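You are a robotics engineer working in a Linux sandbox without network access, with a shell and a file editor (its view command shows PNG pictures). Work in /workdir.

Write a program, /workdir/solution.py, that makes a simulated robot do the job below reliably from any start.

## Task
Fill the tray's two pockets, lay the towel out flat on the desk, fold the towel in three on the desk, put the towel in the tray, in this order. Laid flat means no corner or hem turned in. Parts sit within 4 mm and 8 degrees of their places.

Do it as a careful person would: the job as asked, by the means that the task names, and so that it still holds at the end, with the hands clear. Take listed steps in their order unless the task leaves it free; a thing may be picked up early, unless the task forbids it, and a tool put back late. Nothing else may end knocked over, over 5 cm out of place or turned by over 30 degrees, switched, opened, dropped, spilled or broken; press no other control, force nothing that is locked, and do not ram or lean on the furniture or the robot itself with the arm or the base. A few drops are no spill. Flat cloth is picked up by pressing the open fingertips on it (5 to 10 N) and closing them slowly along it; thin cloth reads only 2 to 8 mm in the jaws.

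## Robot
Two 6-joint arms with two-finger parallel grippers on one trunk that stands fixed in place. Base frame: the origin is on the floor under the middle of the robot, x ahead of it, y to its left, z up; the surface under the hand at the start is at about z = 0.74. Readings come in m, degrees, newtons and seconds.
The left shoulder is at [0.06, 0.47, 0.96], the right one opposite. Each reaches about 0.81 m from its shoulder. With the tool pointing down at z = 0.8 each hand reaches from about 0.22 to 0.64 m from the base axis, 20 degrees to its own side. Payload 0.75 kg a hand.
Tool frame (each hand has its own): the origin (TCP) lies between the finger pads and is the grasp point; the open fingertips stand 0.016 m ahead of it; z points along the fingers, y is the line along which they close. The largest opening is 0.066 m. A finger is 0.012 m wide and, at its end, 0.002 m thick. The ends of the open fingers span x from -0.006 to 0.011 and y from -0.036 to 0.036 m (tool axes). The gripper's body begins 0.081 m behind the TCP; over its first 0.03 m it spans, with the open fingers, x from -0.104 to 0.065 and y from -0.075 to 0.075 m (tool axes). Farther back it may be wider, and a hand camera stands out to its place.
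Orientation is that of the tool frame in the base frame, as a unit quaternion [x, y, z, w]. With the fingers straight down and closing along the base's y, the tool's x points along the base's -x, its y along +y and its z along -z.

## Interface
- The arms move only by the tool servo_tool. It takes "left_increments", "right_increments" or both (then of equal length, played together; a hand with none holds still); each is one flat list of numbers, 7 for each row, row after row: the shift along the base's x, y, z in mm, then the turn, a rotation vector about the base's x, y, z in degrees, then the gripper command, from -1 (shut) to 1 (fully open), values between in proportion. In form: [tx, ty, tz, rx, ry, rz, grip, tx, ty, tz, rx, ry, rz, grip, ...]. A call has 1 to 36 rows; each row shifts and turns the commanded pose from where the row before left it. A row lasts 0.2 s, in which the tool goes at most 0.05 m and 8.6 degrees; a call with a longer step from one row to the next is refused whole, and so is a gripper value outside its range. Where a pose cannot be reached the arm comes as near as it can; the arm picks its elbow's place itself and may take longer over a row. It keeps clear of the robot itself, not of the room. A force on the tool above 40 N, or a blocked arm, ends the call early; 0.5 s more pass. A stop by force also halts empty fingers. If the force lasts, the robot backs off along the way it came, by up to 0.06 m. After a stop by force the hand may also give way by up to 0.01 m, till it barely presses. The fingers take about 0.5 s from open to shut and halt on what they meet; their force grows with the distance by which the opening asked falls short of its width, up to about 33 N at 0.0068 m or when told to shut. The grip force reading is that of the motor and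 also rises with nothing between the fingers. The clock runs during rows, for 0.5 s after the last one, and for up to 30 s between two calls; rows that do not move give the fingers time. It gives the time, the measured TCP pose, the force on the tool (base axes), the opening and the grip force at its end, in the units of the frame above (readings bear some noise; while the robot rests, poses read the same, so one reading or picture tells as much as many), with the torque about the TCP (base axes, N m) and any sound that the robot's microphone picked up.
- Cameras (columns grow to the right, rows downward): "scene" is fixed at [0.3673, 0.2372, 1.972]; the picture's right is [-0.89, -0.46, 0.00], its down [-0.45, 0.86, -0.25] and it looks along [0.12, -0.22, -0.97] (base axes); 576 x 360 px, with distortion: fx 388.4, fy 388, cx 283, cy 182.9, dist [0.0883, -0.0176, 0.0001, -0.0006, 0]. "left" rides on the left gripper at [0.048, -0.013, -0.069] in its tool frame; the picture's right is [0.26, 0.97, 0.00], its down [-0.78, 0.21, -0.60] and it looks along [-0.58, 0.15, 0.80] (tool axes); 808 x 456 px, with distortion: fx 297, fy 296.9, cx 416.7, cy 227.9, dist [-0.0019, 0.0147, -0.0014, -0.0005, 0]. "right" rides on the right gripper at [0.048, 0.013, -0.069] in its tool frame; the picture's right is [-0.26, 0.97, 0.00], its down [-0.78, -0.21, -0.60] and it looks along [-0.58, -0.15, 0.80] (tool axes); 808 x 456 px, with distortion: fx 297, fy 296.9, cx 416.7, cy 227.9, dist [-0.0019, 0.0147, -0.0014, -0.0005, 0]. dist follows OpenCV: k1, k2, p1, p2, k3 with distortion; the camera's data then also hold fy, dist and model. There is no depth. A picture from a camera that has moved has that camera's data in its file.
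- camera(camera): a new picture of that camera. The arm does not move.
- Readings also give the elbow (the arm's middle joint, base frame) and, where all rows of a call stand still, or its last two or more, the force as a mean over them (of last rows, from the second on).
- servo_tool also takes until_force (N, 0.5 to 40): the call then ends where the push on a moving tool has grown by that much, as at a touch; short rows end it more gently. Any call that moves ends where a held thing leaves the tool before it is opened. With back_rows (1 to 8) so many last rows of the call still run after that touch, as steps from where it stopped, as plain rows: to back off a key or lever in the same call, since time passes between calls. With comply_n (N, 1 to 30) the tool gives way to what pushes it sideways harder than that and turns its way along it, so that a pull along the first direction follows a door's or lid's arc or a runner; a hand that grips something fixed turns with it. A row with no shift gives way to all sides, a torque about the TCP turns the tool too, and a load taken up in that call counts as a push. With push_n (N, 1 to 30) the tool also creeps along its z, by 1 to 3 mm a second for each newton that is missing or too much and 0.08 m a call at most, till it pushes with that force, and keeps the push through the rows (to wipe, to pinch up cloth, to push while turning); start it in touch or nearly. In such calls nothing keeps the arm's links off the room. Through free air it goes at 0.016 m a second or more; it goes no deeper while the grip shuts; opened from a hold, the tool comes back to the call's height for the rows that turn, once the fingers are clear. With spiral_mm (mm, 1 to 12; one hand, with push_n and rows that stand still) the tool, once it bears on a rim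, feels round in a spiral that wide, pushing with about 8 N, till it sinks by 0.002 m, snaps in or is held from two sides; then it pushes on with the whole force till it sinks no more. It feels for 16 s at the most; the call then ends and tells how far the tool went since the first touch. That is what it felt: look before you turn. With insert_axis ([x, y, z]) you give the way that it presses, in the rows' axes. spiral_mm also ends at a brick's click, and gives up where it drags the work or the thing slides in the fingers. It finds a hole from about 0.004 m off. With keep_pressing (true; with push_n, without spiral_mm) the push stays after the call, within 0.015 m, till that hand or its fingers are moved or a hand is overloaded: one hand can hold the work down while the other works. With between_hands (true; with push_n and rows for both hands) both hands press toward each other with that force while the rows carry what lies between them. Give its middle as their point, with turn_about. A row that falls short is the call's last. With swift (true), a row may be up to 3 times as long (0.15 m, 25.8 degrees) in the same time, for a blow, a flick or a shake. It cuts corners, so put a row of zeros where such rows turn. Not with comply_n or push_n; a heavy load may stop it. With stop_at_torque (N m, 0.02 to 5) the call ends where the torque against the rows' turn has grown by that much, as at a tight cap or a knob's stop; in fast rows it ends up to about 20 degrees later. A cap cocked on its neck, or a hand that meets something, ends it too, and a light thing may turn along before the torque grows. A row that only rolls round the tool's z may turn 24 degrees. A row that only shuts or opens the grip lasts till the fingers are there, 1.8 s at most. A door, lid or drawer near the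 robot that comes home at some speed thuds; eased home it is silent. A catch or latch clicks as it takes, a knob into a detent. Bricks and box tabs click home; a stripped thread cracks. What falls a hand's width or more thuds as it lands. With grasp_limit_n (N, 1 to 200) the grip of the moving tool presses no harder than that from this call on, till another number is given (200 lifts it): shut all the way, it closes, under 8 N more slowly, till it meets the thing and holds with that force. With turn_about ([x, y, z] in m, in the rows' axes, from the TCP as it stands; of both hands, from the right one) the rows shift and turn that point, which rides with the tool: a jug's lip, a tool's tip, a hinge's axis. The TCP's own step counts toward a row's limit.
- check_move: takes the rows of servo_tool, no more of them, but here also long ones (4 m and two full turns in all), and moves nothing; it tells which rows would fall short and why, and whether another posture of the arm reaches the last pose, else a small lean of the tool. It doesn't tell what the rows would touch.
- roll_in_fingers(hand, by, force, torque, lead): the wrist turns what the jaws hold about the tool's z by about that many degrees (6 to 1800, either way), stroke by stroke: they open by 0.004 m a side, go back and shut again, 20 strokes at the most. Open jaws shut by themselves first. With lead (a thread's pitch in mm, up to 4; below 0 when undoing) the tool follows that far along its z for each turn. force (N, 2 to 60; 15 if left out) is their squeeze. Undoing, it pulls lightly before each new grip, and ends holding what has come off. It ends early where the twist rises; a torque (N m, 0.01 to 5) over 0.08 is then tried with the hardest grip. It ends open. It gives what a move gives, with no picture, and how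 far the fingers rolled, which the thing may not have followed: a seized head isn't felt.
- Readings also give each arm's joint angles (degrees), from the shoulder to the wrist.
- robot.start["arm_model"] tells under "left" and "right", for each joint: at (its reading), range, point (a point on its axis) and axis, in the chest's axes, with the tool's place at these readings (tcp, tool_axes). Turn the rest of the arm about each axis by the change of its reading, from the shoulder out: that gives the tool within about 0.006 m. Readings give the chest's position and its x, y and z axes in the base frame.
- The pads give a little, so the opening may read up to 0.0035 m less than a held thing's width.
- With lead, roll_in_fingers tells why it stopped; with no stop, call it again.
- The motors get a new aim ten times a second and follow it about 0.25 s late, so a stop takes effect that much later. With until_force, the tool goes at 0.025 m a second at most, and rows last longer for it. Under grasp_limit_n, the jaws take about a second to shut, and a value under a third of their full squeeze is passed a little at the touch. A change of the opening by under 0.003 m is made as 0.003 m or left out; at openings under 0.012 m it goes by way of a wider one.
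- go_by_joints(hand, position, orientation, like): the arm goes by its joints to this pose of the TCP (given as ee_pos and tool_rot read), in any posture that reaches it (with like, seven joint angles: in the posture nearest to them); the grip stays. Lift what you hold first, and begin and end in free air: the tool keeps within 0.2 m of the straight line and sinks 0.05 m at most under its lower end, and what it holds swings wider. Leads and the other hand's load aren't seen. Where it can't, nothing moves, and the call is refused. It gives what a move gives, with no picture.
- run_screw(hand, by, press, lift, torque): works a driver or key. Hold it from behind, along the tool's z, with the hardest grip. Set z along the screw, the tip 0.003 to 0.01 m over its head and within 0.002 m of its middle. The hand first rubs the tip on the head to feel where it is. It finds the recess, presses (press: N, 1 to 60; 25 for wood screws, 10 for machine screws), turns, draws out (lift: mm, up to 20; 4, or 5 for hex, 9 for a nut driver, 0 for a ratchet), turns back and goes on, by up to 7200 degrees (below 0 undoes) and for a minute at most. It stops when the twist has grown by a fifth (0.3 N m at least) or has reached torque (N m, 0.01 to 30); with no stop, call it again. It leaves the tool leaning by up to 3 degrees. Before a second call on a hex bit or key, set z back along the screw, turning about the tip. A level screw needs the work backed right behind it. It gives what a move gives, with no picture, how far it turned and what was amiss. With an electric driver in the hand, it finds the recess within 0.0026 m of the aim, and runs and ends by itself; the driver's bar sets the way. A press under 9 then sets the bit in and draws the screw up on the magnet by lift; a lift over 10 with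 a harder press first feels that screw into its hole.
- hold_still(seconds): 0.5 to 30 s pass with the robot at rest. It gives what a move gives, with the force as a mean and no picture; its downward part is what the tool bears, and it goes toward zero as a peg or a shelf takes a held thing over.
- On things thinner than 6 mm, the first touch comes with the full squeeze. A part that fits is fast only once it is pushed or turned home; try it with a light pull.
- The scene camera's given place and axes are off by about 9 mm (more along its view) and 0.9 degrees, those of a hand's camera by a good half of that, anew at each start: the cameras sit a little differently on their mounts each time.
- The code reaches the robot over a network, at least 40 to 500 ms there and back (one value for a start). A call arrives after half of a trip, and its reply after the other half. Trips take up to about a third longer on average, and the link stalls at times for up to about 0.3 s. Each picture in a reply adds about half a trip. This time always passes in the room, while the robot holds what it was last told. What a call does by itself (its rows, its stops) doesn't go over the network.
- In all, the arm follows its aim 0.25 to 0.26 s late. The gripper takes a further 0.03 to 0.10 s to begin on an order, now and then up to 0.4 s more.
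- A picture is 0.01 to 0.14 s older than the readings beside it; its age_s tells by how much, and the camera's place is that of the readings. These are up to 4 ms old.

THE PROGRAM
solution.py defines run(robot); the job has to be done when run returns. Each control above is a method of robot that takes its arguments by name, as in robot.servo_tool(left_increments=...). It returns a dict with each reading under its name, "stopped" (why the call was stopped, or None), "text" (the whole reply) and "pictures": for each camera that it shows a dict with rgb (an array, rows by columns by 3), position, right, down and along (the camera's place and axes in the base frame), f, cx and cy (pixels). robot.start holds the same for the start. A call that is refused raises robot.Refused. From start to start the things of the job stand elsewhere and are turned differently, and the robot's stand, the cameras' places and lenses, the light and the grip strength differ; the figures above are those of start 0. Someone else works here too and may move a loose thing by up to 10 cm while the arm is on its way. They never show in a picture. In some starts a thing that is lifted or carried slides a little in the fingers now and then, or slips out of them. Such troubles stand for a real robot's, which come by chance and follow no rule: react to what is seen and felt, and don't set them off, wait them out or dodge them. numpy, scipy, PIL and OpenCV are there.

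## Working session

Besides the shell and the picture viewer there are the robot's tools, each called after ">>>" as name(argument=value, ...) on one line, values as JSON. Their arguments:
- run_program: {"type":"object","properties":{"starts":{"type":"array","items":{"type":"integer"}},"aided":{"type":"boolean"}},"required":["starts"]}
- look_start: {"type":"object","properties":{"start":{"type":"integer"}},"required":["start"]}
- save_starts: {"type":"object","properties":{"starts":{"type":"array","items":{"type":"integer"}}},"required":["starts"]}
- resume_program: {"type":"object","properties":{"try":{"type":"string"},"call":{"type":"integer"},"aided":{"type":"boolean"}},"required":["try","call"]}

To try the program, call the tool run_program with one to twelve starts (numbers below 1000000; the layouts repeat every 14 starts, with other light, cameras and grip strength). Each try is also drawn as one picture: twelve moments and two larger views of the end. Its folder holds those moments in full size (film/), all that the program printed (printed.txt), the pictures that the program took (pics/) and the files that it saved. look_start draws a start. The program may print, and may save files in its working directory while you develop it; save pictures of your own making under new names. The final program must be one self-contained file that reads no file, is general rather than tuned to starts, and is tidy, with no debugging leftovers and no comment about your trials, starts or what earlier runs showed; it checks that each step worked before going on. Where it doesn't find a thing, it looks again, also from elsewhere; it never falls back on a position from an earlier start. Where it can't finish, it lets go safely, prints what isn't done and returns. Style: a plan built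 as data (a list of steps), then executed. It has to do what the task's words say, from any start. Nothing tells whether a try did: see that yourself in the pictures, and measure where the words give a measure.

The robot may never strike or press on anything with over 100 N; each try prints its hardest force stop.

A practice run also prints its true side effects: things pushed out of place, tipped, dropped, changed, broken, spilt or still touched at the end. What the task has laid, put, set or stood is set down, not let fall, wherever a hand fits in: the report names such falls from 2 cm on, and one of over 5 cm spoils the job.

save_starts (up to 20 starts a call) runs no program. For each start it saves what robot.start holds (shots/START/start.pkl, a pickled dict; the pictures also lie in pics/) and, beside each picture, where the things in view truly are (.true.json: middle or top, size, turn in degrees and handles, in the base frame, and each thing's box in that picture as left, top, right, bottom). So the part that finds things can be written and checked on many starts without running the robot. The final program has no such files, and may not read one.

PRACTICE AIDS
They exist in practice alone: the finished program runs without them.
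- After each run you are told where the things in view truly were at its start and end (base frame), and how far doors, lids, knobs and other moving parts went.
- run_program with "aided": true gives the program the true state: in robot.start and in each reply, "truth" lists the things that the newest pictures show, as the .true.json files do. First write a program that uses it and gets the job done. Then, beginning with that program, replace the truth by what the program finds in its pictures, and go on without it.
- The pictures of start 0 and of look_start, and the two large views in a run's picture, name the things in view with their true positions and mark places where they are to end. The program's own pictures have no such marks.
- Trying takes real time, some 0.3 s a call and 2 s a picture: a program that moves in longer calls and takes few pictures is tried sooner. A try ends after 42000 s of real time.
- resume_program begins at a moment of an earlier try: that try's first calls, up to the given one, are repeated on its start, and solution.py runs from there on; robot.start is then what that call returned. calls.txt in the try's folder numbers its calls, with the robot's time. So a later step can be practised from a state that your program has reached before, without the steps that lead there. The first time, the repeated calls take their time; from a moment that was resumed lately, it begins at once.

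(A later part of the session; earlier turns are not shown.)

```bash
cd /workdir && cat dev/src/a_geometry.py dev/src/d_rig.py
```

```text
"""Packs the gift tray: soap and jar into their pockets, then the towel, laid flat and folded in three.

Lengths are in metres and angles in degrees. A hand's pose is the six numbers
(x, y, z, yaw, lean_x, lean_y): the tool hangs straight down, is turned by yaw about the
vertical, and then leans so that its fingers point toward (lean_x, lean_y).
"""
from collections import Counter
from dataclasses import dataclass

import cv2
import numpy as np
from scipy import ndimage, optimize

HANDS = ('left', 'right')
SIDE = {'left': 1.0, 'right': -1.0}
OTHER = {'left': 'right', 'right': 'left'}
DESK_Z = 0.74
PLATFORM_END, PLATFORM_Z = 0.17, 0.83


class Trouble(Exception):
    """A step did not come out as it should."""


# ---------------------------------------------------------------- geometry

def vec(*values):
    return np.array(values, float)


def norm(v):
    return np.linalg.norm(v, axis=-1)


def unit(v):
    v = np.asarray(v, float)
    return v / np.maximum(norm(v), 1e-9)[..., None]


def heading(v):
    return np.degrees(np.arctan2(v[1], v[0]))


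def toward(angle):
    return vec(np.cos(np.radians(angle)), np.sin(np.radians(angle)))


def across(v):
    return vec(-v[1], v[0])


def wrap(angle, period=360.0):
    return (angle + period / 2) % period - period / 2


def turn(x, y, z):
    """The matrix of a rotation vector."""
    return cv2.Rodrigues(np.radians(vec(x, y, z)))[0]


def rotvec(matrix):
    return np.degrees(cv2.Rodrigues(matrix)[0].ravel())


def quaternion_axes(q):
    v, w = unit(q)[:3], unit(q)[3]
    return turn(*(unit(v) * 2 * np.degrees(np.arctan2(norm(v), w))))


STRAIGHT_DOWN = np.diag([-1.0, 1.0, -1.0])


def axes_of(pose):
    return turn(pose[5], -pose[4], 0) @ turn(0, 0, pose[3]) @ STRAIGHT_DOWN


def pose_of(hand, point, axes):
    fingers = axes[:, 2]
    lean = unit(fingers[:2]) * np.degrees(np.arctan2(norm(fingers[:2]), -fingers[2]))
    yaw = heading((turn(-lean[1], lean[0], 0) @ axes @ STRAIGHT_DOWN)[:, 0])
    bearing = bearing_of(hand, point)
    return vec(*point, bearing + wrap(yaw - bearing), *lean)


# ---------------------------------------------------------------- arms

SHOULDER = {hand: vec(0.06, 0.47 * SIDE[hand], 0.96) for hand in HANDS}
UPPER_ARM = vec(0.0596, 0.0, 0.3)
FOREARM = 0.3
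WRIST_TO_TCP = 0.1997
WRIST_REACH = 0.585


def bearing_of(hand, point):
    return heading(np.asarray(point)[:2] - SHOULDER[hand][:2])


def forward(hand, q):
    """The TCP and the tool's axes at six joint angles."""
    sense = -SIDE[hand]
    axes = turn(0, 0, sense * q[0]) @ turn(0, q[1], 0)
    point = SHOULDER[hand] + axes @ UPPER_ARM
    axes = axes @ turn(0, q[2], 0)
    point = point + FOREARM * axes[:, 2]
    axes = axes @ turn(0, 0, sense * q[3]) @ turn(0, q[4], 0) @ turn(0, 0, sense * q[5])
    return point + WRIST_TO_TCP * axes[:, 2], axes


def inverse(hand, point, axes):
    """The joint angles for a tool pose; beyond reach, those of the nearly straight arm."""
    wrist = point - WRIST_TO_TCP * axes[:, 2] - SHOULDER[hand]
    upper, offset = norm(UPPER_ARM), np.arctan2(UPPER_ARM[0], UPPER_ARM[2])
    span = min(norm(wrist), WRIST_REACH + 0.012)
    bend = np.arccos(max((span ** 2 - upper ** 2 - FOREARM ** 2) / (2 * upper * FOREARM), -1))
    rise = (np.arctan2(norm(wrist[:2]), wrist[2])
            - np.arctan2(FOREARM * np.sin(bend), upper + FOREARM * np.cos(bend)))
    rest = (turn(0, 0, heading(wrist)) @ turn(0, np.degrees(rise + bend), 0)).T @ axes
    sense = -SIDE[hand]
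    return np.degrees(vec(sense * np.arctan2(wrist[1], wrist[0]), rise - offset, bend + offset,
                          sense * np.arctan2(rest[1, 2], rest[0, 2]),
                          np.arccos(np.clip(rest[2, 2], -1, 1)),
                          sense * np.arctan2(rest[2, 1], -rest[2, 0])))


def wrist_span(hand, pose):
    return norm(pose[:3] - WRIST_TO_TCP * axes_of(pose)[:, 2] - SHOULDER[hand])


# ---------------------------------------------------------------- cameras

@dataclass
class Camera:
    """A pinhole camera with OpenCV's distortion; the columns of axes are right, down and along."""
    place: np.ndarray
    axes: np.ndarray
    focal: np.ndarray
    centre: np.ndarray
    dist: np.ndarray
    size: np.ndarray

    @staticmethod
    def of(picture):
        u, _, vt = np.linalg.svd(np.array([picture[k] for k in ('right', 'down', 'along')], float).T)
        return Camera(vec(*picture['position']), u @ vt, vec(picture['f'], picture.get('fy', picture['f'])),
                      vec(picture['cx'], picture['cy']), vec(*picture.get('dist', [0] * 5)),
                      vec(*picture['rgb'].shape[1::-1]))

    def at(self, place, axes):
        return Camera(place, axes, self.focal, self.centre, self.dist, self.size)

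    def project(self, points):
        """Pixels of points; what lies behind the camera lands far outside the picture."""
        local = (points - self.place) @ self.axes
        depth = np.maximum(local[..., 2], 1e-4)
        x, y = local[..., 0] / depth, local[..., 1] / depth
        k1, k2, p1, p2, k3 = self.dist
        r2 = np.minimum(x * x + y * y, 1.2 * np.sum((self.size / self.focal / 2) ** 2))
        gain = 1 + r2 * (k1 + r2 * (k2 + r2 * k3))
        slant = 2 * np.clip(p1 * y + p2 * x, -0.1, 0.1)
        return np.stack([x * (gain + slant) + p2 * r2, y * (gain + slant) + p1 * r2], -1) * self.focal + self.centre

    def shows(self, pixels, margin=2):
        return np.all((pixels >= margin) & (pixels <= self.size - 1 - margin), axis=-1)

    def ground(self, pixels, z):
        """Where the rays of pixels meet the level z."""
        matrix = np.array([[self.focal[0], 0, self.centre[0]], [0, self.focal[1], self.centre[1]], [0, 0, 1]])
        flat = cv2.undistortPoints(np.asarray(pixels, float).reshape(-1, 1, 2), matrix, self.dist)[:, 0]
        rays = np.c_[flat, np.ones(len(flat))] @ self.axes.T
        return self.place + rays * ((z - self.place[2]) / np.minimum(rays[:, 2], -1e-3))[:, None]


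def sample(image, pixels, outside=0.0):
    """An image's values at a two-dimensional array of pixels."""
    where = np.clip(pixels, -1e4, 1e4).astype(np.float32)
    return cv2.remap(image, where[..., 0], where[..., 1], cv2.INTER_LINEAR,
                     borderMode=cv2.BORDER_CONSTANT, borderValue=outside)


class Grid:
    """A map of the desk seen from above: rows run along x and columns along y."""

    def __init__(self, low, high, cell):
        self.low, self.cell = vec(*low), cell
        self.xs, self.ys = (np.arange(a, b, cell) for a, b in zip(low, high))
        self.xy = np.stack(np.meshgrid(self.xs, self.ys, indexing='ij'), -1)

    def points(self, z):
        return np.concatenate([self.xy, np.full(self.xy.shape[:2] + (1,), z)], -1)

    def index(self, xy):
        return (np.asarray(xy)[..., :2] - self.low) / self.cell

    def value(self, image, xy):
        where = np.moveaxis(np.atleast_2d(self.index(xy)), -1, 0)
        return ndimage.map_coordinates(image.astype(np.float32), where, order=1)


# ---------------------------------------------------------------- moving

OPEN = 0.066
ROW_SHIFT, ROW_TURN, CALL_ROWS = 0.0495, 8.5, 36
JOINT_PLAY = vec(0.2, 0.45, 0.32, 0.06, 0.02, 0.17)
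HAND_CORNERS = np.array([(x, y, -0.081) for x in (-0.104, 0.065) for y in (-0.04, 0.04)]
                        + [(0, -0.075, -0.081), (0, 0.075, -0.081), (0.068, 0, -0.06)])
PARKED = {hand: vec(0.26, 0.48 * SIDE[hand], 1.08, 0, -12, 0) for hand in HANDS}
TRAVEL_Z = 0.9


class Halt(Trouble):
    """The robot ended a move early."""


def leaning(point, yaw, lean=0.0, roll=0.0):
    """The pose whose fingers lean toward the side that the hand's camera looks to, and roll along the jaws."""
    return vec(*point, yaw, *(lean * toward(yaw) + roll * toward(yaw + 90)))


def reaching(hand, point, yaw=None, least=0.0, direction=None):
    """The pose at a point that leans no more than it must for the arm to get there."""
    bearing = bearing_of(hand, point)
    yaw = bearing if yaw is None else bearing + wrap(yaw - bearing)
    for lean in np.arange(least, 100):
        pose = vec(*point, yaw, *(lean * toward(bearing if direction is None else direction)))
        if wrist_span(hand, pose) < WRIST_REACH:
            break
    return pose


def moved(pose, x=0.0, y=0.0, z=0.0):
    return pose + vec(x, y, z, 0, 0, 0)


def is_clear(hand, pose, jaw):
    """Whether the hand keeps off the desk and off the robot's own platform and shoulder."""
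    axes = axes_of(pose)
    body = pose[:3] + HAND_CORNERS @ axes.T
    fingers = [np.linspace((tip, side * (jaw / 2 + 0.003), 0.016), (root, side * (jaw / 2 + 0.04), -0.075), 12)
               for tip, root in ((-0.006, -0.02), (0.011, 0.03)) for side in (-1, 1)]
    points = np.r_[body, pose[:3] + np.concatenate(fingers) @ axes.T]
    on_platform = (points[:, 0] < PLATFORM_END + 0.018) & (points[:, 2] < PLATFORM_Z + 0.008)
    on_shoulder = (norm(points[:, :2] - SHOULDER[hand][:2]) < 0.105) & (points[:, 2] < 0.94)
    return body[:, 2].min() > DESK_Z + 0.008 and not np.any(on_platform | on_shoulder)


def within_reach(hand, pose, jaw=OPEN):
    q = inverse(hand, pose[:3], axes_of(pose))
    return (wrist_span(hand, pose) < WRIST_REACH + 0.002 and q[1] < 70 and 15 < q[4] < 120 and np.all(np.abs(q) < 170)
            and is_clear(hand, pose, jaw))


def limited(v, length):
    return v * min(1.0, length / max(norm(v), 1e-9))


@dataclass
class Leg:
    """A straight piece of a hand's way, which takes at least so many rows; None keeps what was."""
    pose: np.ndarray = None
    jaw: float = None
    rows: int = 1


class Arm:
    """Turns true poses into rows. Friction keeps each joint a fixed play behind its aim, so the rows lead by that."""

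    def __init__(self, hand, model, reading):
        self.hand, self.model, self.jaw = hand, model, OPEN
        self.read(reading)
        self.resume()

    def read(self, reading):
        self.joints = inverse(self.hand, vec(*reading[self.hand + '_ee_pos']),
                              quaternion_axes(reading[self.hand + '_tool_rot']))
        self.width = reading[self.hand + '_gripper_width']

    @property
    def tool(self):
        return self.model.tool(self.hand, self.joints)

    @property
    def measured(self):
        return pose_of(self.hand, *self.tool)

    def anchor(self):
        """Counts further rows from where the joints are, so that the next move makes up what the last one missed."""
        self.aim = self.joints
        self.command = forward(self.hand, self.joints + JOINT_PLAY * self.slack)

    def resume(self):
        """Goes on from where the hand has come to rest."""
        self.pose, self.slack = self.measured, np.zeros(6)
        self.jaw = min(self.width, OPEN) if self.jaw else 0.0
        self.anchor()

    def row(self, pose, jaw):
        joints = self.model.joints(self.hand, pose)
        self.slack = np.clip(self.slack + (joints - self.aim) / 0.06, -1, 1)
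        self.aim, self.pose, self.jaw = joints, pose, jaw
        point, axes = forward(self.hand, joints + JOINT_PLAY * self.slack)
        shift = limited(point - self.command[0], ROW_SHIFT)
        rotation = limited(rotvec(axes @ self.command[1].T), ROW_TURN)
        self.command = (self.command[0] + shift, turn(*rotation) @ self.command[1])
        return [float(value) for value in (*(1000 * shift), *rotation, np.clip(2 * jaw / OPEN - 1, -1, 1))]


class Rig:
    """The robot in true coordinates, with what has been seen of the loose things."""

    def __init__(self, robot):
        self.robot, self.model = robot, Model(robot.start)
        self.arms = {hand: Arm(hand, self.model, robot.start) for hand in HANDS}
        self.parts, self.searches, self.towel = {}, Counter(), None

    def look(self, name):
        picture = self.robot.camera(camera=name)['pictures'][name]
        return self.model.view(name, picture, self.arms[name].width if name in HANDS else 0.0)

    def go(self, ways, step=0.045, touching=False, **options):
        """Moves hands along their ways, leg by leg together; touching tells that they end pressed on something."""
        ways = {hand: [leg if isinstance(leg, Leg) else Leg(leg) for leg in (way if isinstance(way, list) else [way])]
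                for hand, way in ways.items()}
        paths = {hand: [vec(*self.arms[hand].pose, self.arms[hand].jaw)] for hand in ways}
        for legs in zip(*ways.values()):
            goals = [vec(*(path[-1][:6] if leg.pose is None else leg.pose), path[-1][6] if leg.jaw is None else leg.jaw)
                     for leg, path in zip(legs, paths.values())]
            count = max(max(leg.rows, norm((goal - path[-1])[:3]) / step, norm((goal - path[-1])[3:6]) / 7.5)
                        for leg, goal, path in zip(legs, goals, paths.values()))
            for goal, path in zip(goals, paths.values()):
                path.extend(np.linspace(path[-1], goal, int(np.ceil(count - 1e-6)) + 1)[1:])
        for first in range(1, len(next(iter(paths.values()))), CALL_ROWS):
            self.play({hand: path[first:first + CALL_ROWS] for hand, path in paths.items()}, touching, options)

    def play(self, paths, touching, options):
        rows = {hand + '_increments': sum((self.arms[hand].row(point[:6], point[6]) for point in path), [])
                for hand, path in paths.items()}
        try:
            reading = self.robot.servo_tool(**rows, **options)
        except self.robot.Refused as refusal:
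            reading = dict(self.robot.hold_still(seconds=0.5), stopped=str(refusal))
        for hand, arm in self.arms.items():
            arm.read(reading)
            if hand in paths and (reading['stopped'] or norm(arm.tool[0] - arm.pose[:3]) > 0.035):
                arm.resume()
            elif hand in paths and not touching:
                arm.anchor()
        if reading['stopped']:
            raise Halt(reading['stopped'])

    def feel(self, ways, force):
        """Moves hands slowly until they meet with a force; tells whether they did."""
        try:
            self.go(ways, step=0.005, until_force=force)
        except Halt as halt:
            if 'left the tool' in str(halt):
                raise
            return True
        return False

    def settle(self, hand, pose, within=0.0008):
        """Repeats a small move until the hand has got there."""
        for _ in range(4):
            miss = self.arms[hand].measured - pose
            if norm(miss[:3]) < within and norm(miss[3:]) < 900 * within:
                break
            self.go({hand: Leg(pose, rows=2)})

    def travel(self, goals, jaw=None):
        """Takes empty hands to poses by a way that is well above everything on the desk."""
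        ways = {}
        for hand, goal in goals.items():
            start = self.arms[hand].pose
            height = TRAVEL_Z * (norm(goal[:2] - start[:2]) > 0.03 or abs(goal[3] - start[3]) > 30)
            ways[hand] = [moved(start, z=max(height - start[2], 0)), Leg(moved(goal, z=max(height - goal[2], 0)), jaw), goal]
        self.go(ways)

    def park(self, hands=HANDS):
        away = {hand: PARKED[hand] for hand in hands if norm(self.arms[hand].pose - PARKED[hand]) > 0.01}
        if away:
            self.travel(away, OPEN)


# ---------------------------------------------------------------- the survey

def covered(rig, view, *placings):
    """The pixels of a view in which loose things may hide edges of desk and tray."""
    mask = cv2.dilate((towel_evidence(view) > 0.5).astype(np.uint8), np.ones((9, 9), np.uint8))
    for part, placing in (*rig.parts.items(), *placings):
        corners = view.camera.project(placing.corners(part)).clip(-2000, 3000).astype(np.int32)
        cv2.fillConvexPoly(mask, cv2.convexHull(corners), 1)
        cv2.polylines(mask, [cv2.convexHull(corners)], True, 1, 13)
    return mask


def locate_tray(rig):
    """Finds the tray afresh in the scene camera's picture, which it returns."""
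    for turned in (0, 1):
        rig.travel({hand: PARKED[hand] + turned * vec(-0.04, 0.1 * SIDE[hand], 0, 25 * SIDE[hand], 0, 0)
                    for hand in HANDS}, OPEN)
        view = rig.look('scene')
        tray = rough_tray(view)
        if tray is not None:
            rig.model.assume('tray', tray)
            return view
    raise Trouble('the tray is not to be seen')


def survey(rig):
    """Finds desk and tray, and calibrates both arms and all cameras on their edges."""
    model = rig.model
    scene = locate_tray(rig)
    model.assume('desk', rough_desk(scene, model.over_tray(ROOM.xy, 0.02)))
    model.fit_room(scene, covered(rig, scene))
    x, y, _ = model.tray
    stations = [(leaning((0.30, 0.30, 1.05), -10, -15), leaning((0.36, -0.12, 1.0), 85, 12)),
                (PARKED['left'], leaning((x - 0.15, y, 1.02), 0, -10)),
                (leaning((0.38, 0.42, 0.95), -100), leaning((x - 0.02, y + 0.05, 0.95), -90)),
                (leaning((0.45, 0.12, 0.97), -100, 10), leaning((x - 0.15, y + 0.03, 0.9), 0)),
                (leaning((0.33, 0.18, 0.95), 20), leaning((x - 0.13, y - 0.02, 0.88), 90))]
    fitted = dict.fromkeys(HANDS, 0)
    for number, poses in enumerate(stations):
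        rig.go(dict(zip(HANDS, poses)))
        for hand in HANDS:
            view = rig.look(hand)
            if number < 3:
                model.fit_fingers(view)
            fitted[hand] += model.fit_room(view, covered(rig, view))
    if min(fitted.values()) < 3:
        raise Trouble('the edges of desk and tray do not fit the hands\' pictures')
```

```bash
cd /workdir && cat dev/src/g_towel.py
```

```text
# ---------------------------------------------------------------- pinching cloth

FINGERTIP = vec(0.005, 0, 0.0155)
FACING = {hand: -90 * SIDE[hand] for hand in HANDS}
PRESSED_Z, HELD_LOW_Z = DESK_Z - 0.003, DESK_Z + 0.029
TIP_DEPTH, HEM_DEPTH, HEM_MARGIN, HEM_LEAN = 0.025, 0.035, 0.019, 12
LEAST_CLOTH = 0.0025


@dataclass
class Pinch:
    """The open jaws press down in a pose and shut while the hand slides, so that one finger can stay in place."""
    pose: np.ndarray
    opening: float
    slide: np.ndarray


def pinch_at(hand, point, yaws, z=PRESSED_Z, least=0, opening=OPEN, slide=(0.0, 0.0), roll=0.0):
    """The pinch that shuts on a point, with the yaw that is best by its given cost and its lean; None if out of reach."""
    bearing = bearing_of(hand, point)
    choices = [(cost + lean + 0.2 * abs(wrap(yaw - bearing)), bearing + wrap(yaw - bearing), lean)
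               for yaw, cost in yaws for lean in range(least, 29, 2) if abs(wrap(yaw - bearing)) < 125]
    for _, yaw, lean in sorted(choices):
        pose = leaning((*(point - slide), z), yaw, lean, roll * np.sign(np.dot(slide, toward(yaw + 90))))
        pose[:3] -= axes_of(pose) @ FINGERTIP
        if within_reach(hand, moved(pose, z=0.005), opening) and within_reach(hand, moved(pose, *slide, 0.04), 0):
            return Pinch(pose, opening, vec(*slide))
    return None


def tip_pinch(hand, corner):
    """Gathers a tip from both sides."""
    yaws = [(heading(corner.inward) + half + off, 0.5 * abs(off)) for half in (0, 180) for off in range(-40, 41, 5)]
    return pinch_at(hand, corner.point + TIP_DEPTH * corner.inward, yaws)


def hem_pinch(hand, corner, partner):
    """Gathers the hem that runs from a corner to its partner: the inner finger stays, the outer one sweeps it in."""
    along = corner.side_toward(partner)
    inward = across(along) * np.sign(across(along) @ corner.inward)
    return pinch_at(hand, corner.point + HEM_MARGIN * along + HEM_DEPTH * inward, [(heading(along), 0)],
                    least=HEM_LEAN, opening=0.05, slide=0.024 * inward, roll=5)


def end_pinches(outline, end):
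    """The pinches of both hands at the two corners of an end, if that is about as wide as the towel."""
    corners = outline.box()[end]
    if not 0.23 < norm(corners['left'].point - corners['right'].point) < TOWEL_WIDTH + 0.02:
        return dict.fromkeys(HANDS)
    return {hand: hem_pinch(hand, corners[hand], corners[OTHER[hand]].point) for hand in HANDS}


def overview(rig, z=DESK_Z + CLOTH / 2):
    """Looks down on the towel from both sides, and again from elsewhere until its whole rim has been seen."""
    places = [rig.towel.centre] if rig.towel.found else []
    places += [vec(0.45, 0.0), vec(0.5, 0.3), vec(0.3, 0.0), vec(0.45, -0.3)]
    views = []
    for number in range(len(places)):
        x, y = np.clip(places[number], (0.3, -0.3), (0.45, 0.3))
        rig.travel({hand: reaching(hand, vec(x, SIDE[hand] * max(SIDE[hand] * y + 0.2, 0.08), 1.05), FACING[hand], 8, FACING[hand])
                    for hand in HANDS}, OPEN)
        views = [rig.look(name) for name in (*HANDS, 'scene')]
        rig.towel = Outline(rig.model, views, z)
        if rig.towel.found and rig.towel.guesswork < 0.012:
            break
    if not rig.towel.found:
        raise Trouble('the towel is not to be seen')
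    return rig.towel


def release(rig, sweeps):
    """Opens the jaws a little and sweeps the gathered cloth out flat, each hand in its own direction."""
    ways = {}
    for hand, direction in sweeps.items():
        pose = rig.arms[hand].pose
        ways[hand] = [Leg(jaw=0.03, rows=2), Leg(moved(pose, *(0.03 * direction), 0.003), rows=3),
                      Leg(moved(pose, *(0.04 * direction), 0.06), rows=2)]
    rig.go(ways)


def grasp(rig, choose, look, outline=None):
    """Takes the cloth by the pinches that choose finds on an outline, once a close look has borne them out."""
    for _ in range(4):
        outline = outline or look(rig)
        first = choose(outline) if outline.found else {None: None}
        if None in first.values():
            raise Trouble('the towel offers no hold where one is needed')
        rig.travel({hand: moved(pinch.pose, *(-0.035 * toward(pinch.pose[3])), 0.085) for hand, pinch in first.items()}, OPEN)
        closer = Outline(rig.model, outline.views + [rig.look(hand) for hand in first], outline.z)
        pinches, outline = choose(closer) if closer.found else {None: None}, None
        if None in pinches.values() or any(norm(pinches[hand].pose[:2] - first[hand].pose[:2]) > 0.03 for hand in first):
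            continue
        rig.go({hand: [Leg(moved(pinch.pose, z=0.045), pinch.opening), Leg(moved(pinch.pose, z=0.016), rows=2),
                       Leg(pinch.pose, rows=3), Leg()] for hand, pinch in pinches.items()}, touching=True)
        if shut_on_cloth(rig, pinches):
            rig.towel = closer
            return pinches
    raise Trouble('the fingers get no hold of the towel')


def shut_on_cloth(rig, pinches):
    """Shuts the pressed jaws slowly and lifts them a little; unless all hold a fold, puts it down again."""
    shut = {hand: moved(rig.arms[hand].pose, *pinch.slide) for hand, pinch in pinches.items()}
    try:
        rig.go({hand: [Leg(pose, 0.0, rows=7), Leg(rows=2), Leg(moved(pose, z=0.045), rows=3)] for hand, pose in shut.items()})
        if all(rig.arms[hand].width > LEAST_CLOTH for hand in pinches):
            return True
    except Halt:
        pass
    rig.go({hand: Leg(moved(pose, z=0.016), rows=2) for hand, pose in shut.items()})
    release(rig, {hand: -unit(pinch.slide) for hand, pinch in pinches.items()})
    return False


def draw(rig, points, yaws=None, least=15, step=0.045, rest=0):
    """Draws held cloth along one line of points for each hand, then rests for some rows."""
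    ways = {hand: [] for hand in points}
    starts = {hand: rig.arms[hand].pose for hand in points}
    for goals in zip(*points.values()):
        goals = {hand: reaching(hand, goal, (yaws or {}).get(hand), least) for hand, goal in zip(points, goals)}
        count = int(np.ceil(max(norm(goals[hand][:3] - starts[hand][:3]) for hand in points) / step + 1e-6))
        for hand, goal in goals.items():
            for pose in np.linspace(starts[hand], goal, count + 1)[1:]:
                ways[hand].append(pose if wrist_span(hand, pose) < WRIST_REACH else reaching(hand, pose[:3], pose[3], norm(pose[4:])))
        starts = goals
    rig.go({hand: way + [Leg(rows=rest)] * bool(rest) for hand, way in ways.items()}, step=step + 0.001)


def abreast(way, span):
    """The lines of both hands for a way of the point between them."""
    return {hand: [vec(x, y + SIDE[hand] * span / 2, z) for x, y, z in way] for hand in HANDS}


def span_of(rig):
    return norm(rig.arms['left'].tool[0] - rig.arms['right'].tool[0])


def stretch(rig, most):
    """Parts the hands until the cloth between them is taut, and eases it a little; returns their distance."""
    gain = max(most - span_of(rig), 0.002) / 2
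    if rig.feel({hand: moved(rig.arms[hand].pose, y=SIDE[hand] * gain) for hand in HANDS}, 9):
        rig.go({hand: moved(rig.arms[hand].pose, y=-SIDE[hand] * 0.006) for hand in HANDS})
    return span_of(rig)


# ---------------------------------------------------------------- opening the towel

TRAILS = {'left': (vec(0.30, -0.11, 1.27), vec(0.62, 0.40, 0.80)), 'right': (vec(0.30, 0.11, 1.27), vec(0.65, -0.16, 0.80))}
DIAGONAL = np.hypot(TOWEL_LENGTH, TOWEL_WIDTH)


def hanging_x(rig):
    """How near to the robot the towel can hang and still be over the desk."""
    return max(rig.model.desk[0] + 0.04, 0.26)


def trail(rig, hand, share):
    """Hangs the towel from one hand and lands it on a slant, so that its lowest corner trails behind."""
    top, end = TRAILS[hand]
    start = rig.arms[hand].pose[:3]
    lifted = vec(*(0.7 * start[:2] + 0.3 * top[:2]), max(start[2], 1.12))
    draw(rig, {hand: [lifted, vec(*(0.3 * start[:2] + 0.7 * top[:2]), 1.32), top + vec(0, 0, 0.04)]}, least=0, rest=5)
    draw(rig, {hand: [top + 0.1 * (end - top), top + share * (end - top)]}, least=0)


def lay_aside(rig, hand):
    rig.park([OTHER[hand]])
    trail(rig, hand, 1.0)
    drop(rig, [hand])


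def drop(rig, hands):
    """Lets go of cloth that is held just above the desk."""
    rig.go({hand: [Leg(jaw=0.045, rows=2), moved(rig.arms[hand].pose, *(-0.002 * rig.arms[hand].pose[4:]), 0.07)] for hand in hands})


def haul(rig, outline):
    """Takes the towel just anywhere and trails it, which opens it and brings a corner within reach."""
    depth = ndimage.distance_transform_edt(outline.mask) * MAP.cell
    core = MAP.xy[depth >= min(0.04, depth.max())]
    hand = 'left' if outline.centre[1] > -0.05 else 'right'
    point = core[np.argmin(norm(core - SHOULDER[hand][:2]))]
    if rig.model.over_tray(outline.centre):
        point = outline.centre
    pinch = pinch_at(hand, point, [(bearing_of(hand, point), 0)], DESK_Z + 0.004)
    if pinch is None:
        raise Trouble('the towel is out of reach')
    rig.park([OTHER[hand]])
    rig.travel({hand: moved(pinch.pose, z=0.06)}, OPEN)
    if rig.feel({hand: pinch.pose}, 10):
        rig.go({hand: moved(rig.arms[hand].pose, z=-0.005)}, touching=True)
    if not shut_on_cloth(rig, {hand: pinch}):
        raise Trouble('the fingers get no hold of the towel')
    lay_aside(rig, hand)


def take_corner(rig):
    """The left hand takes the tip that stands out farthest, if need be after hauling the towel nearer."""
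    def choose(outline):
        return {'left': tip_pinch('left', outline.corner(norm(outline.rim - outline.centre)))}

    for _ in range(3):
        outline = overview(rig)
        is_stack = outline.is_oblong((0.1, 0.33), (0.1, 0.3), 0.015)
        if choose(outline)['left'] is not None and not is_stack:
            grasp(rig, choose, overview, outline)
            return
        haul(rig, outline)
    raise Trouble('no corner of the towel comes within reach')


def peek(hand, point):
    """A way to look at one spot with a free hand while the other holds the towel."""
    def look(rig):
        bearing = bearing_of(hand, point)
        rig.travel({hand: reaching(hand, vec(*(point - 0.06 * toward(bearing)), 0.98), bearing, -8)}, OPEN)
        return Outline(rig.model, [rig.look(hand), rig.look('scene')])
    return look


def take_tail(rig):
    """The right hand takes the corner that trails farthest behind the left one."""
    top, end = TRAILS['left']
    behind = unit((top - end)[:2])
    rig.park(['right'])
    trail(rig, 'left', 0.66)
    grasp(rig, lambda outline: {'right': tip_pinch('right', outline.corner(outline.rim @ behind))},
          peek('right', top[:2] - 0.1 * behind))


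def take_neighbour(rig):
    """Lays the stretched diagonal down; one hand then changes to the corner next to the other's, across the width."""
    rig.searches['neighbour'] += 1
    keeper = HANDS[rig.searches['neighbour'] % 3 == 0]
    taker, side, x = OTHER[keeper], SIDE[keeper], hanging_x(rig) + 0.02
    y, span = -0.055 * side, min(span_of(rig), 0.4)
    draw(rig, {hand: [rig.arms[hand].pose[:3] + vec(0, 0, 0.18 if hand == 'right' else 0.06), *line]
               for hand, line in abreast([(x, y, 1.04)], span).items()}, least=5)
    span = stretch(rig, DIAGONAL - 2 * TIP_DEPTH + 0.005)
    if span < 0.37:
        raise Trouble('the hands do not hold opposite corners')
    draw(rig, abreast([(x + 0.08, y, 0.985), (x + 0.18, 0.5 * y, 0.91), (x + 0.27, 0.0, 0.82)], span), least=5)
    rig.go({keeper: reaching(keeper, rig.arms[keeper].pose[:3], None, 25, FACING[keeper])})
    drop(rig, [taker])
    held = rig.arms[keeper].pose[:2]

    def choose(outline):
        corner = outline.corner(outline.rim @ toward(155 * side))
        fits = 0.15 < norm(corner.point - held) < 0.3 and 55 < corner.angle < 130
        return {taker: hem_pinch(taker, corner, held) if fits else None}

    grasp(rig, choose, peek(taker, vec(x + 0.1, 0.05 * side)))


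def lay_away(rig, span):
    """Lays the hanging towel down from near to far, so that its free corners come to lie near the robot."""
    x = hanging_x(rig) - 0.01
    draw(rig, abreast([(x + 0.07, 0, 1.13), (x + 0.2, 0, 1.02), (x + 0.34, 0, 0.87), (0.66, 0, 0.79)], span), FACING)
    drop(rig, HANDS)


def spread(rig):
    """Hangs the towel by the two corners and lays it out."""
    x, span = hanging_x(rig) - 0.01, TOWEL_WIDTH - 0.06
    lines = abreast([(0.38, 0, 1.2), (x, 0, 1.18)], span)
    draw(rig, {hand: [rig.arms[hand].pose[:3] + vec(0, 0, 0.15), *line] for hand, line in lines.items()}, FACING)
    lay_away(rig, stretch(rig, TOWEL_WIDTH - 0.035))


def hem_span(rig):
    return span_of(rig) - 0.002


def flatten(rig):
    """Takes the near corners and lays the towel down afresh, until it lies flat and square before the robot."""
    near_x = max(rig.model.desk[0] + 0.025, 0.27)
    for turn_number in range(5):
        outline = overview(rig)
        corners = outline.box()[NEAR]
        left, right = corners['left'].point, corners['right'].point
        middle = (left + right) / 2
        if outline.is_flat and -0.015 < middle[0] - near_x < 0.06 and abs(middle[1]) < 0.04 and abs(left[0] - right[0]) < 0.03:
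            return
        if outline.area < 0.65 * TOWEL_LENGTH * TOWEL_WIDTH or turn_number == 4:
            break
        grasp(rig, lambda seen: end_pinches(seen, NEAR), overview, outline)
        span, x = hem_span(rig), near_x + HEM_DEPTH
        if all(corner.is_clean for corner in corners.values()) and norm(left - right) > TOWEL_WIDTH - 0.012 and turn_number != 2:
            draw(rig, abreast([(middle[0] + 0.03, 0, 0.95), (0.55, 0, 1.18), (x + 0.385, 0, 1.16)], span), FACING, rest=4)
            draw(rig, abreast([(x + 0.325, 0, 1.12), (x + 0.21, 0, 1.0), (x + 0.065, 0, 0.84), (x, 0, HELD_LOW_Z)], span), FACING)
            release(rig, dict.fromkeys(HANDS, vec(-1, 0)))
        else:
            draw(rig, abreast([(middle[0] + 0.03, 0, 0.95), (0.4, 0, 1.2), (hanging_x(rig) - 0.01, 0, 1.18)], span), FACING, rest=4)
            lay_away(rig, span)
    raise Trouble('the towel does not lie flat')


# ---------------------------------------------------------------- folding the towel

HALF_FOLDED = 0.292
FOLDED = HALF_FOLDED / 2 + 0.004


def fold_over(rig, landings, direction, reach, layers, angles):
    """Swings the held hem along an arc of a given reach, and lays its corners on their landings."""
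    lines = {}
    for hand, landing in landings.items():
        end = landing - HEM_DEPTH * direction + HEM_MARGIN * unit(landings[OTHER[hand]] - landing)
        lines[hand] = [vec(*(end - reach * (1 + toward(angle)[0]) * direction),
                           HELD_LOW_Z + layers * CLOTH * angle / 180 + 0.8 * reach * toward(angle)[1]) for angle in angles]
    draw(rig, lines, FACING, step=0.03)
    release(rig, dict.fromkeys(HANDS, direction))


def fold_near_third(rig):
    """Lifts the near end, pulls the far end within reach, and lays the near third over the middle."""
    grasp(rig, lambda outline: end_pinches(outline, NEAR), overview, rig.towel)
    span, aim = hem_span(rig), max(rig.model.desk[0] + HALF_FOLDED + 0.025, 0.555)
    draw(rig, abreast([(0.285, 0, 0.85), (aim - 0.31, 0, 0.93)], span), FACING, step=0.03, rest=2)
    pulled = Outline(rig.model, [rig.look('scene')])
    far = pulled.rim[(pulled.rim[:, 0] > 0.45) & (np.abs(pulled.rim[:, 1]) < 0.1)]
    far_x = np.median(far[:, 0]) if len(far) else 0.0
    if abs(far_x - aim) > 0.04:
        far_x = aim
    flap = TOWEL_LENGTH - HALF_FOLDED
    landings = {hand: vec(far_x - HALF_FOLDED + flap, SIDE[hand] * (span / 2 + HEM_MARGIN)) for hand in HANDS}
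    fold_over(rig, landings, vec(1, 0), flap - HEM_DEPTH + 0.005, 1, (80, 110, 140, 165, 180))
    if not overview(rig).is_oblong(HALF_FOLDED + vec(-0.018, 0.022), TOWEL_WIDTH + vec(-0.015, 0.02), 0.016):
        raise Trouble('the first fold is askew')


def fold_far_third(rig):
    """Lays the far third over the other two."""
    grasp(rig, lambda outline: end_pinches(outline, FAR), overview, rig.towel)
    box = rig.towel.box()
    length = np.mean([box[NEAR][hand].point - box[FAR][hand].point for hand in HANDS], 0)
    direction = unit(length)
    landings = {hand: box[FAR][hand].point + ((box[NEAR][hand].point - box[FAR][hand].point) @ direction - 0.006) * direction
                for hand in HANDS}
    fold_over(rig, landings, direction, norm(length) / 2 - HEM_DEPTH - 0.003, 2, (35, 60, 90, 120, 150, 180))
    if not overview(rig, DESK_Z + 2 * CLOTH).is_oblong(FOLDED + vec(-0.025, 0.02), TOWEL_WIDTH + vec(-0.015, 0.025), 0.018):
        raise Trouble('the second fold is askew')


STOW = dict(roll=12, depth=0.04, turn=-90, far=0.18, near=-0.07)


def stow(rig):
    """Takes the folded towel by its right end and lays it into the tray from far to near."""
    def choose(outline):
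        box = outline.box()
        left, right = ((box[NEAR][hand].point + box[FAR][hand].point) / 2 for hand in HANDS)
        inward = unit(left - right)
        return {'right': pinch_at('right', right + STOW['depth'] * inward, [(heading(inward) - 90, 0)], DESK_Z + 0.004,
                                  slide=STOW.get('slide', 0.024) * inward, roll=STOW['roll'])}

    def look(rig):
        return overview(rig, DESK_Z + 2 * CLOTH)

    rig.park(['left'])
    pinch = grasp(rig, choose, look, rig.towel)['right']
    model, start, inward = rig.model, rig.arms['right'].pose, unit(pinch.slide)
    yaw = model.tray[2] + STOW['turn']

    def over_bay(x, z):
        return vec(*model.from_tray((x, 0)), z)

    draw(rig, {'right': [start[:3] + vec(*(0.06 * inward), 0.12), start[:3] + vec(*(0.08 * inward), 0.3)]}, {'right': start[3]}, 0)
    far, near = STOW['far'], STOW['near']
    rig.go({'right': [reaching('right', over_bay(far, 1.09), yaw, 0, model.tray[2]), Leg(rows=5)]}, step=0.03)
    rig.go({'right': [reaching('right', over_bay(x, z), yaw, lean, model.tray[2]) for x, z, lean in
                      ((far, 1.02, 0), (far - 0.04, 0.985, 0), (far - 0.15, 0.885, 0), (near + 0.03, 0.81, -10),
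                       (near, HELD_LOW_Z + 0.015, -12))]}, step=0.025)
    release(rig, {'right': -0.7 * toward(model.tray[2])})
    check_stowed(rig)


def check_stowed(rig):
    model = rig.model
    rig.travel({'right': leaning((*model.from_tray((0.0, 0.09)), 1.03), model.tray[2] - 90, -5)}, OPEN)
    outline = rig.towel = Outline(model, [rig.look('right'), rig.look('scene')], TRAY_FLOOR_Z + 2 * CLOTH)
    if not outline.found:
        raise Trouble('the towel is not in the tray')
```

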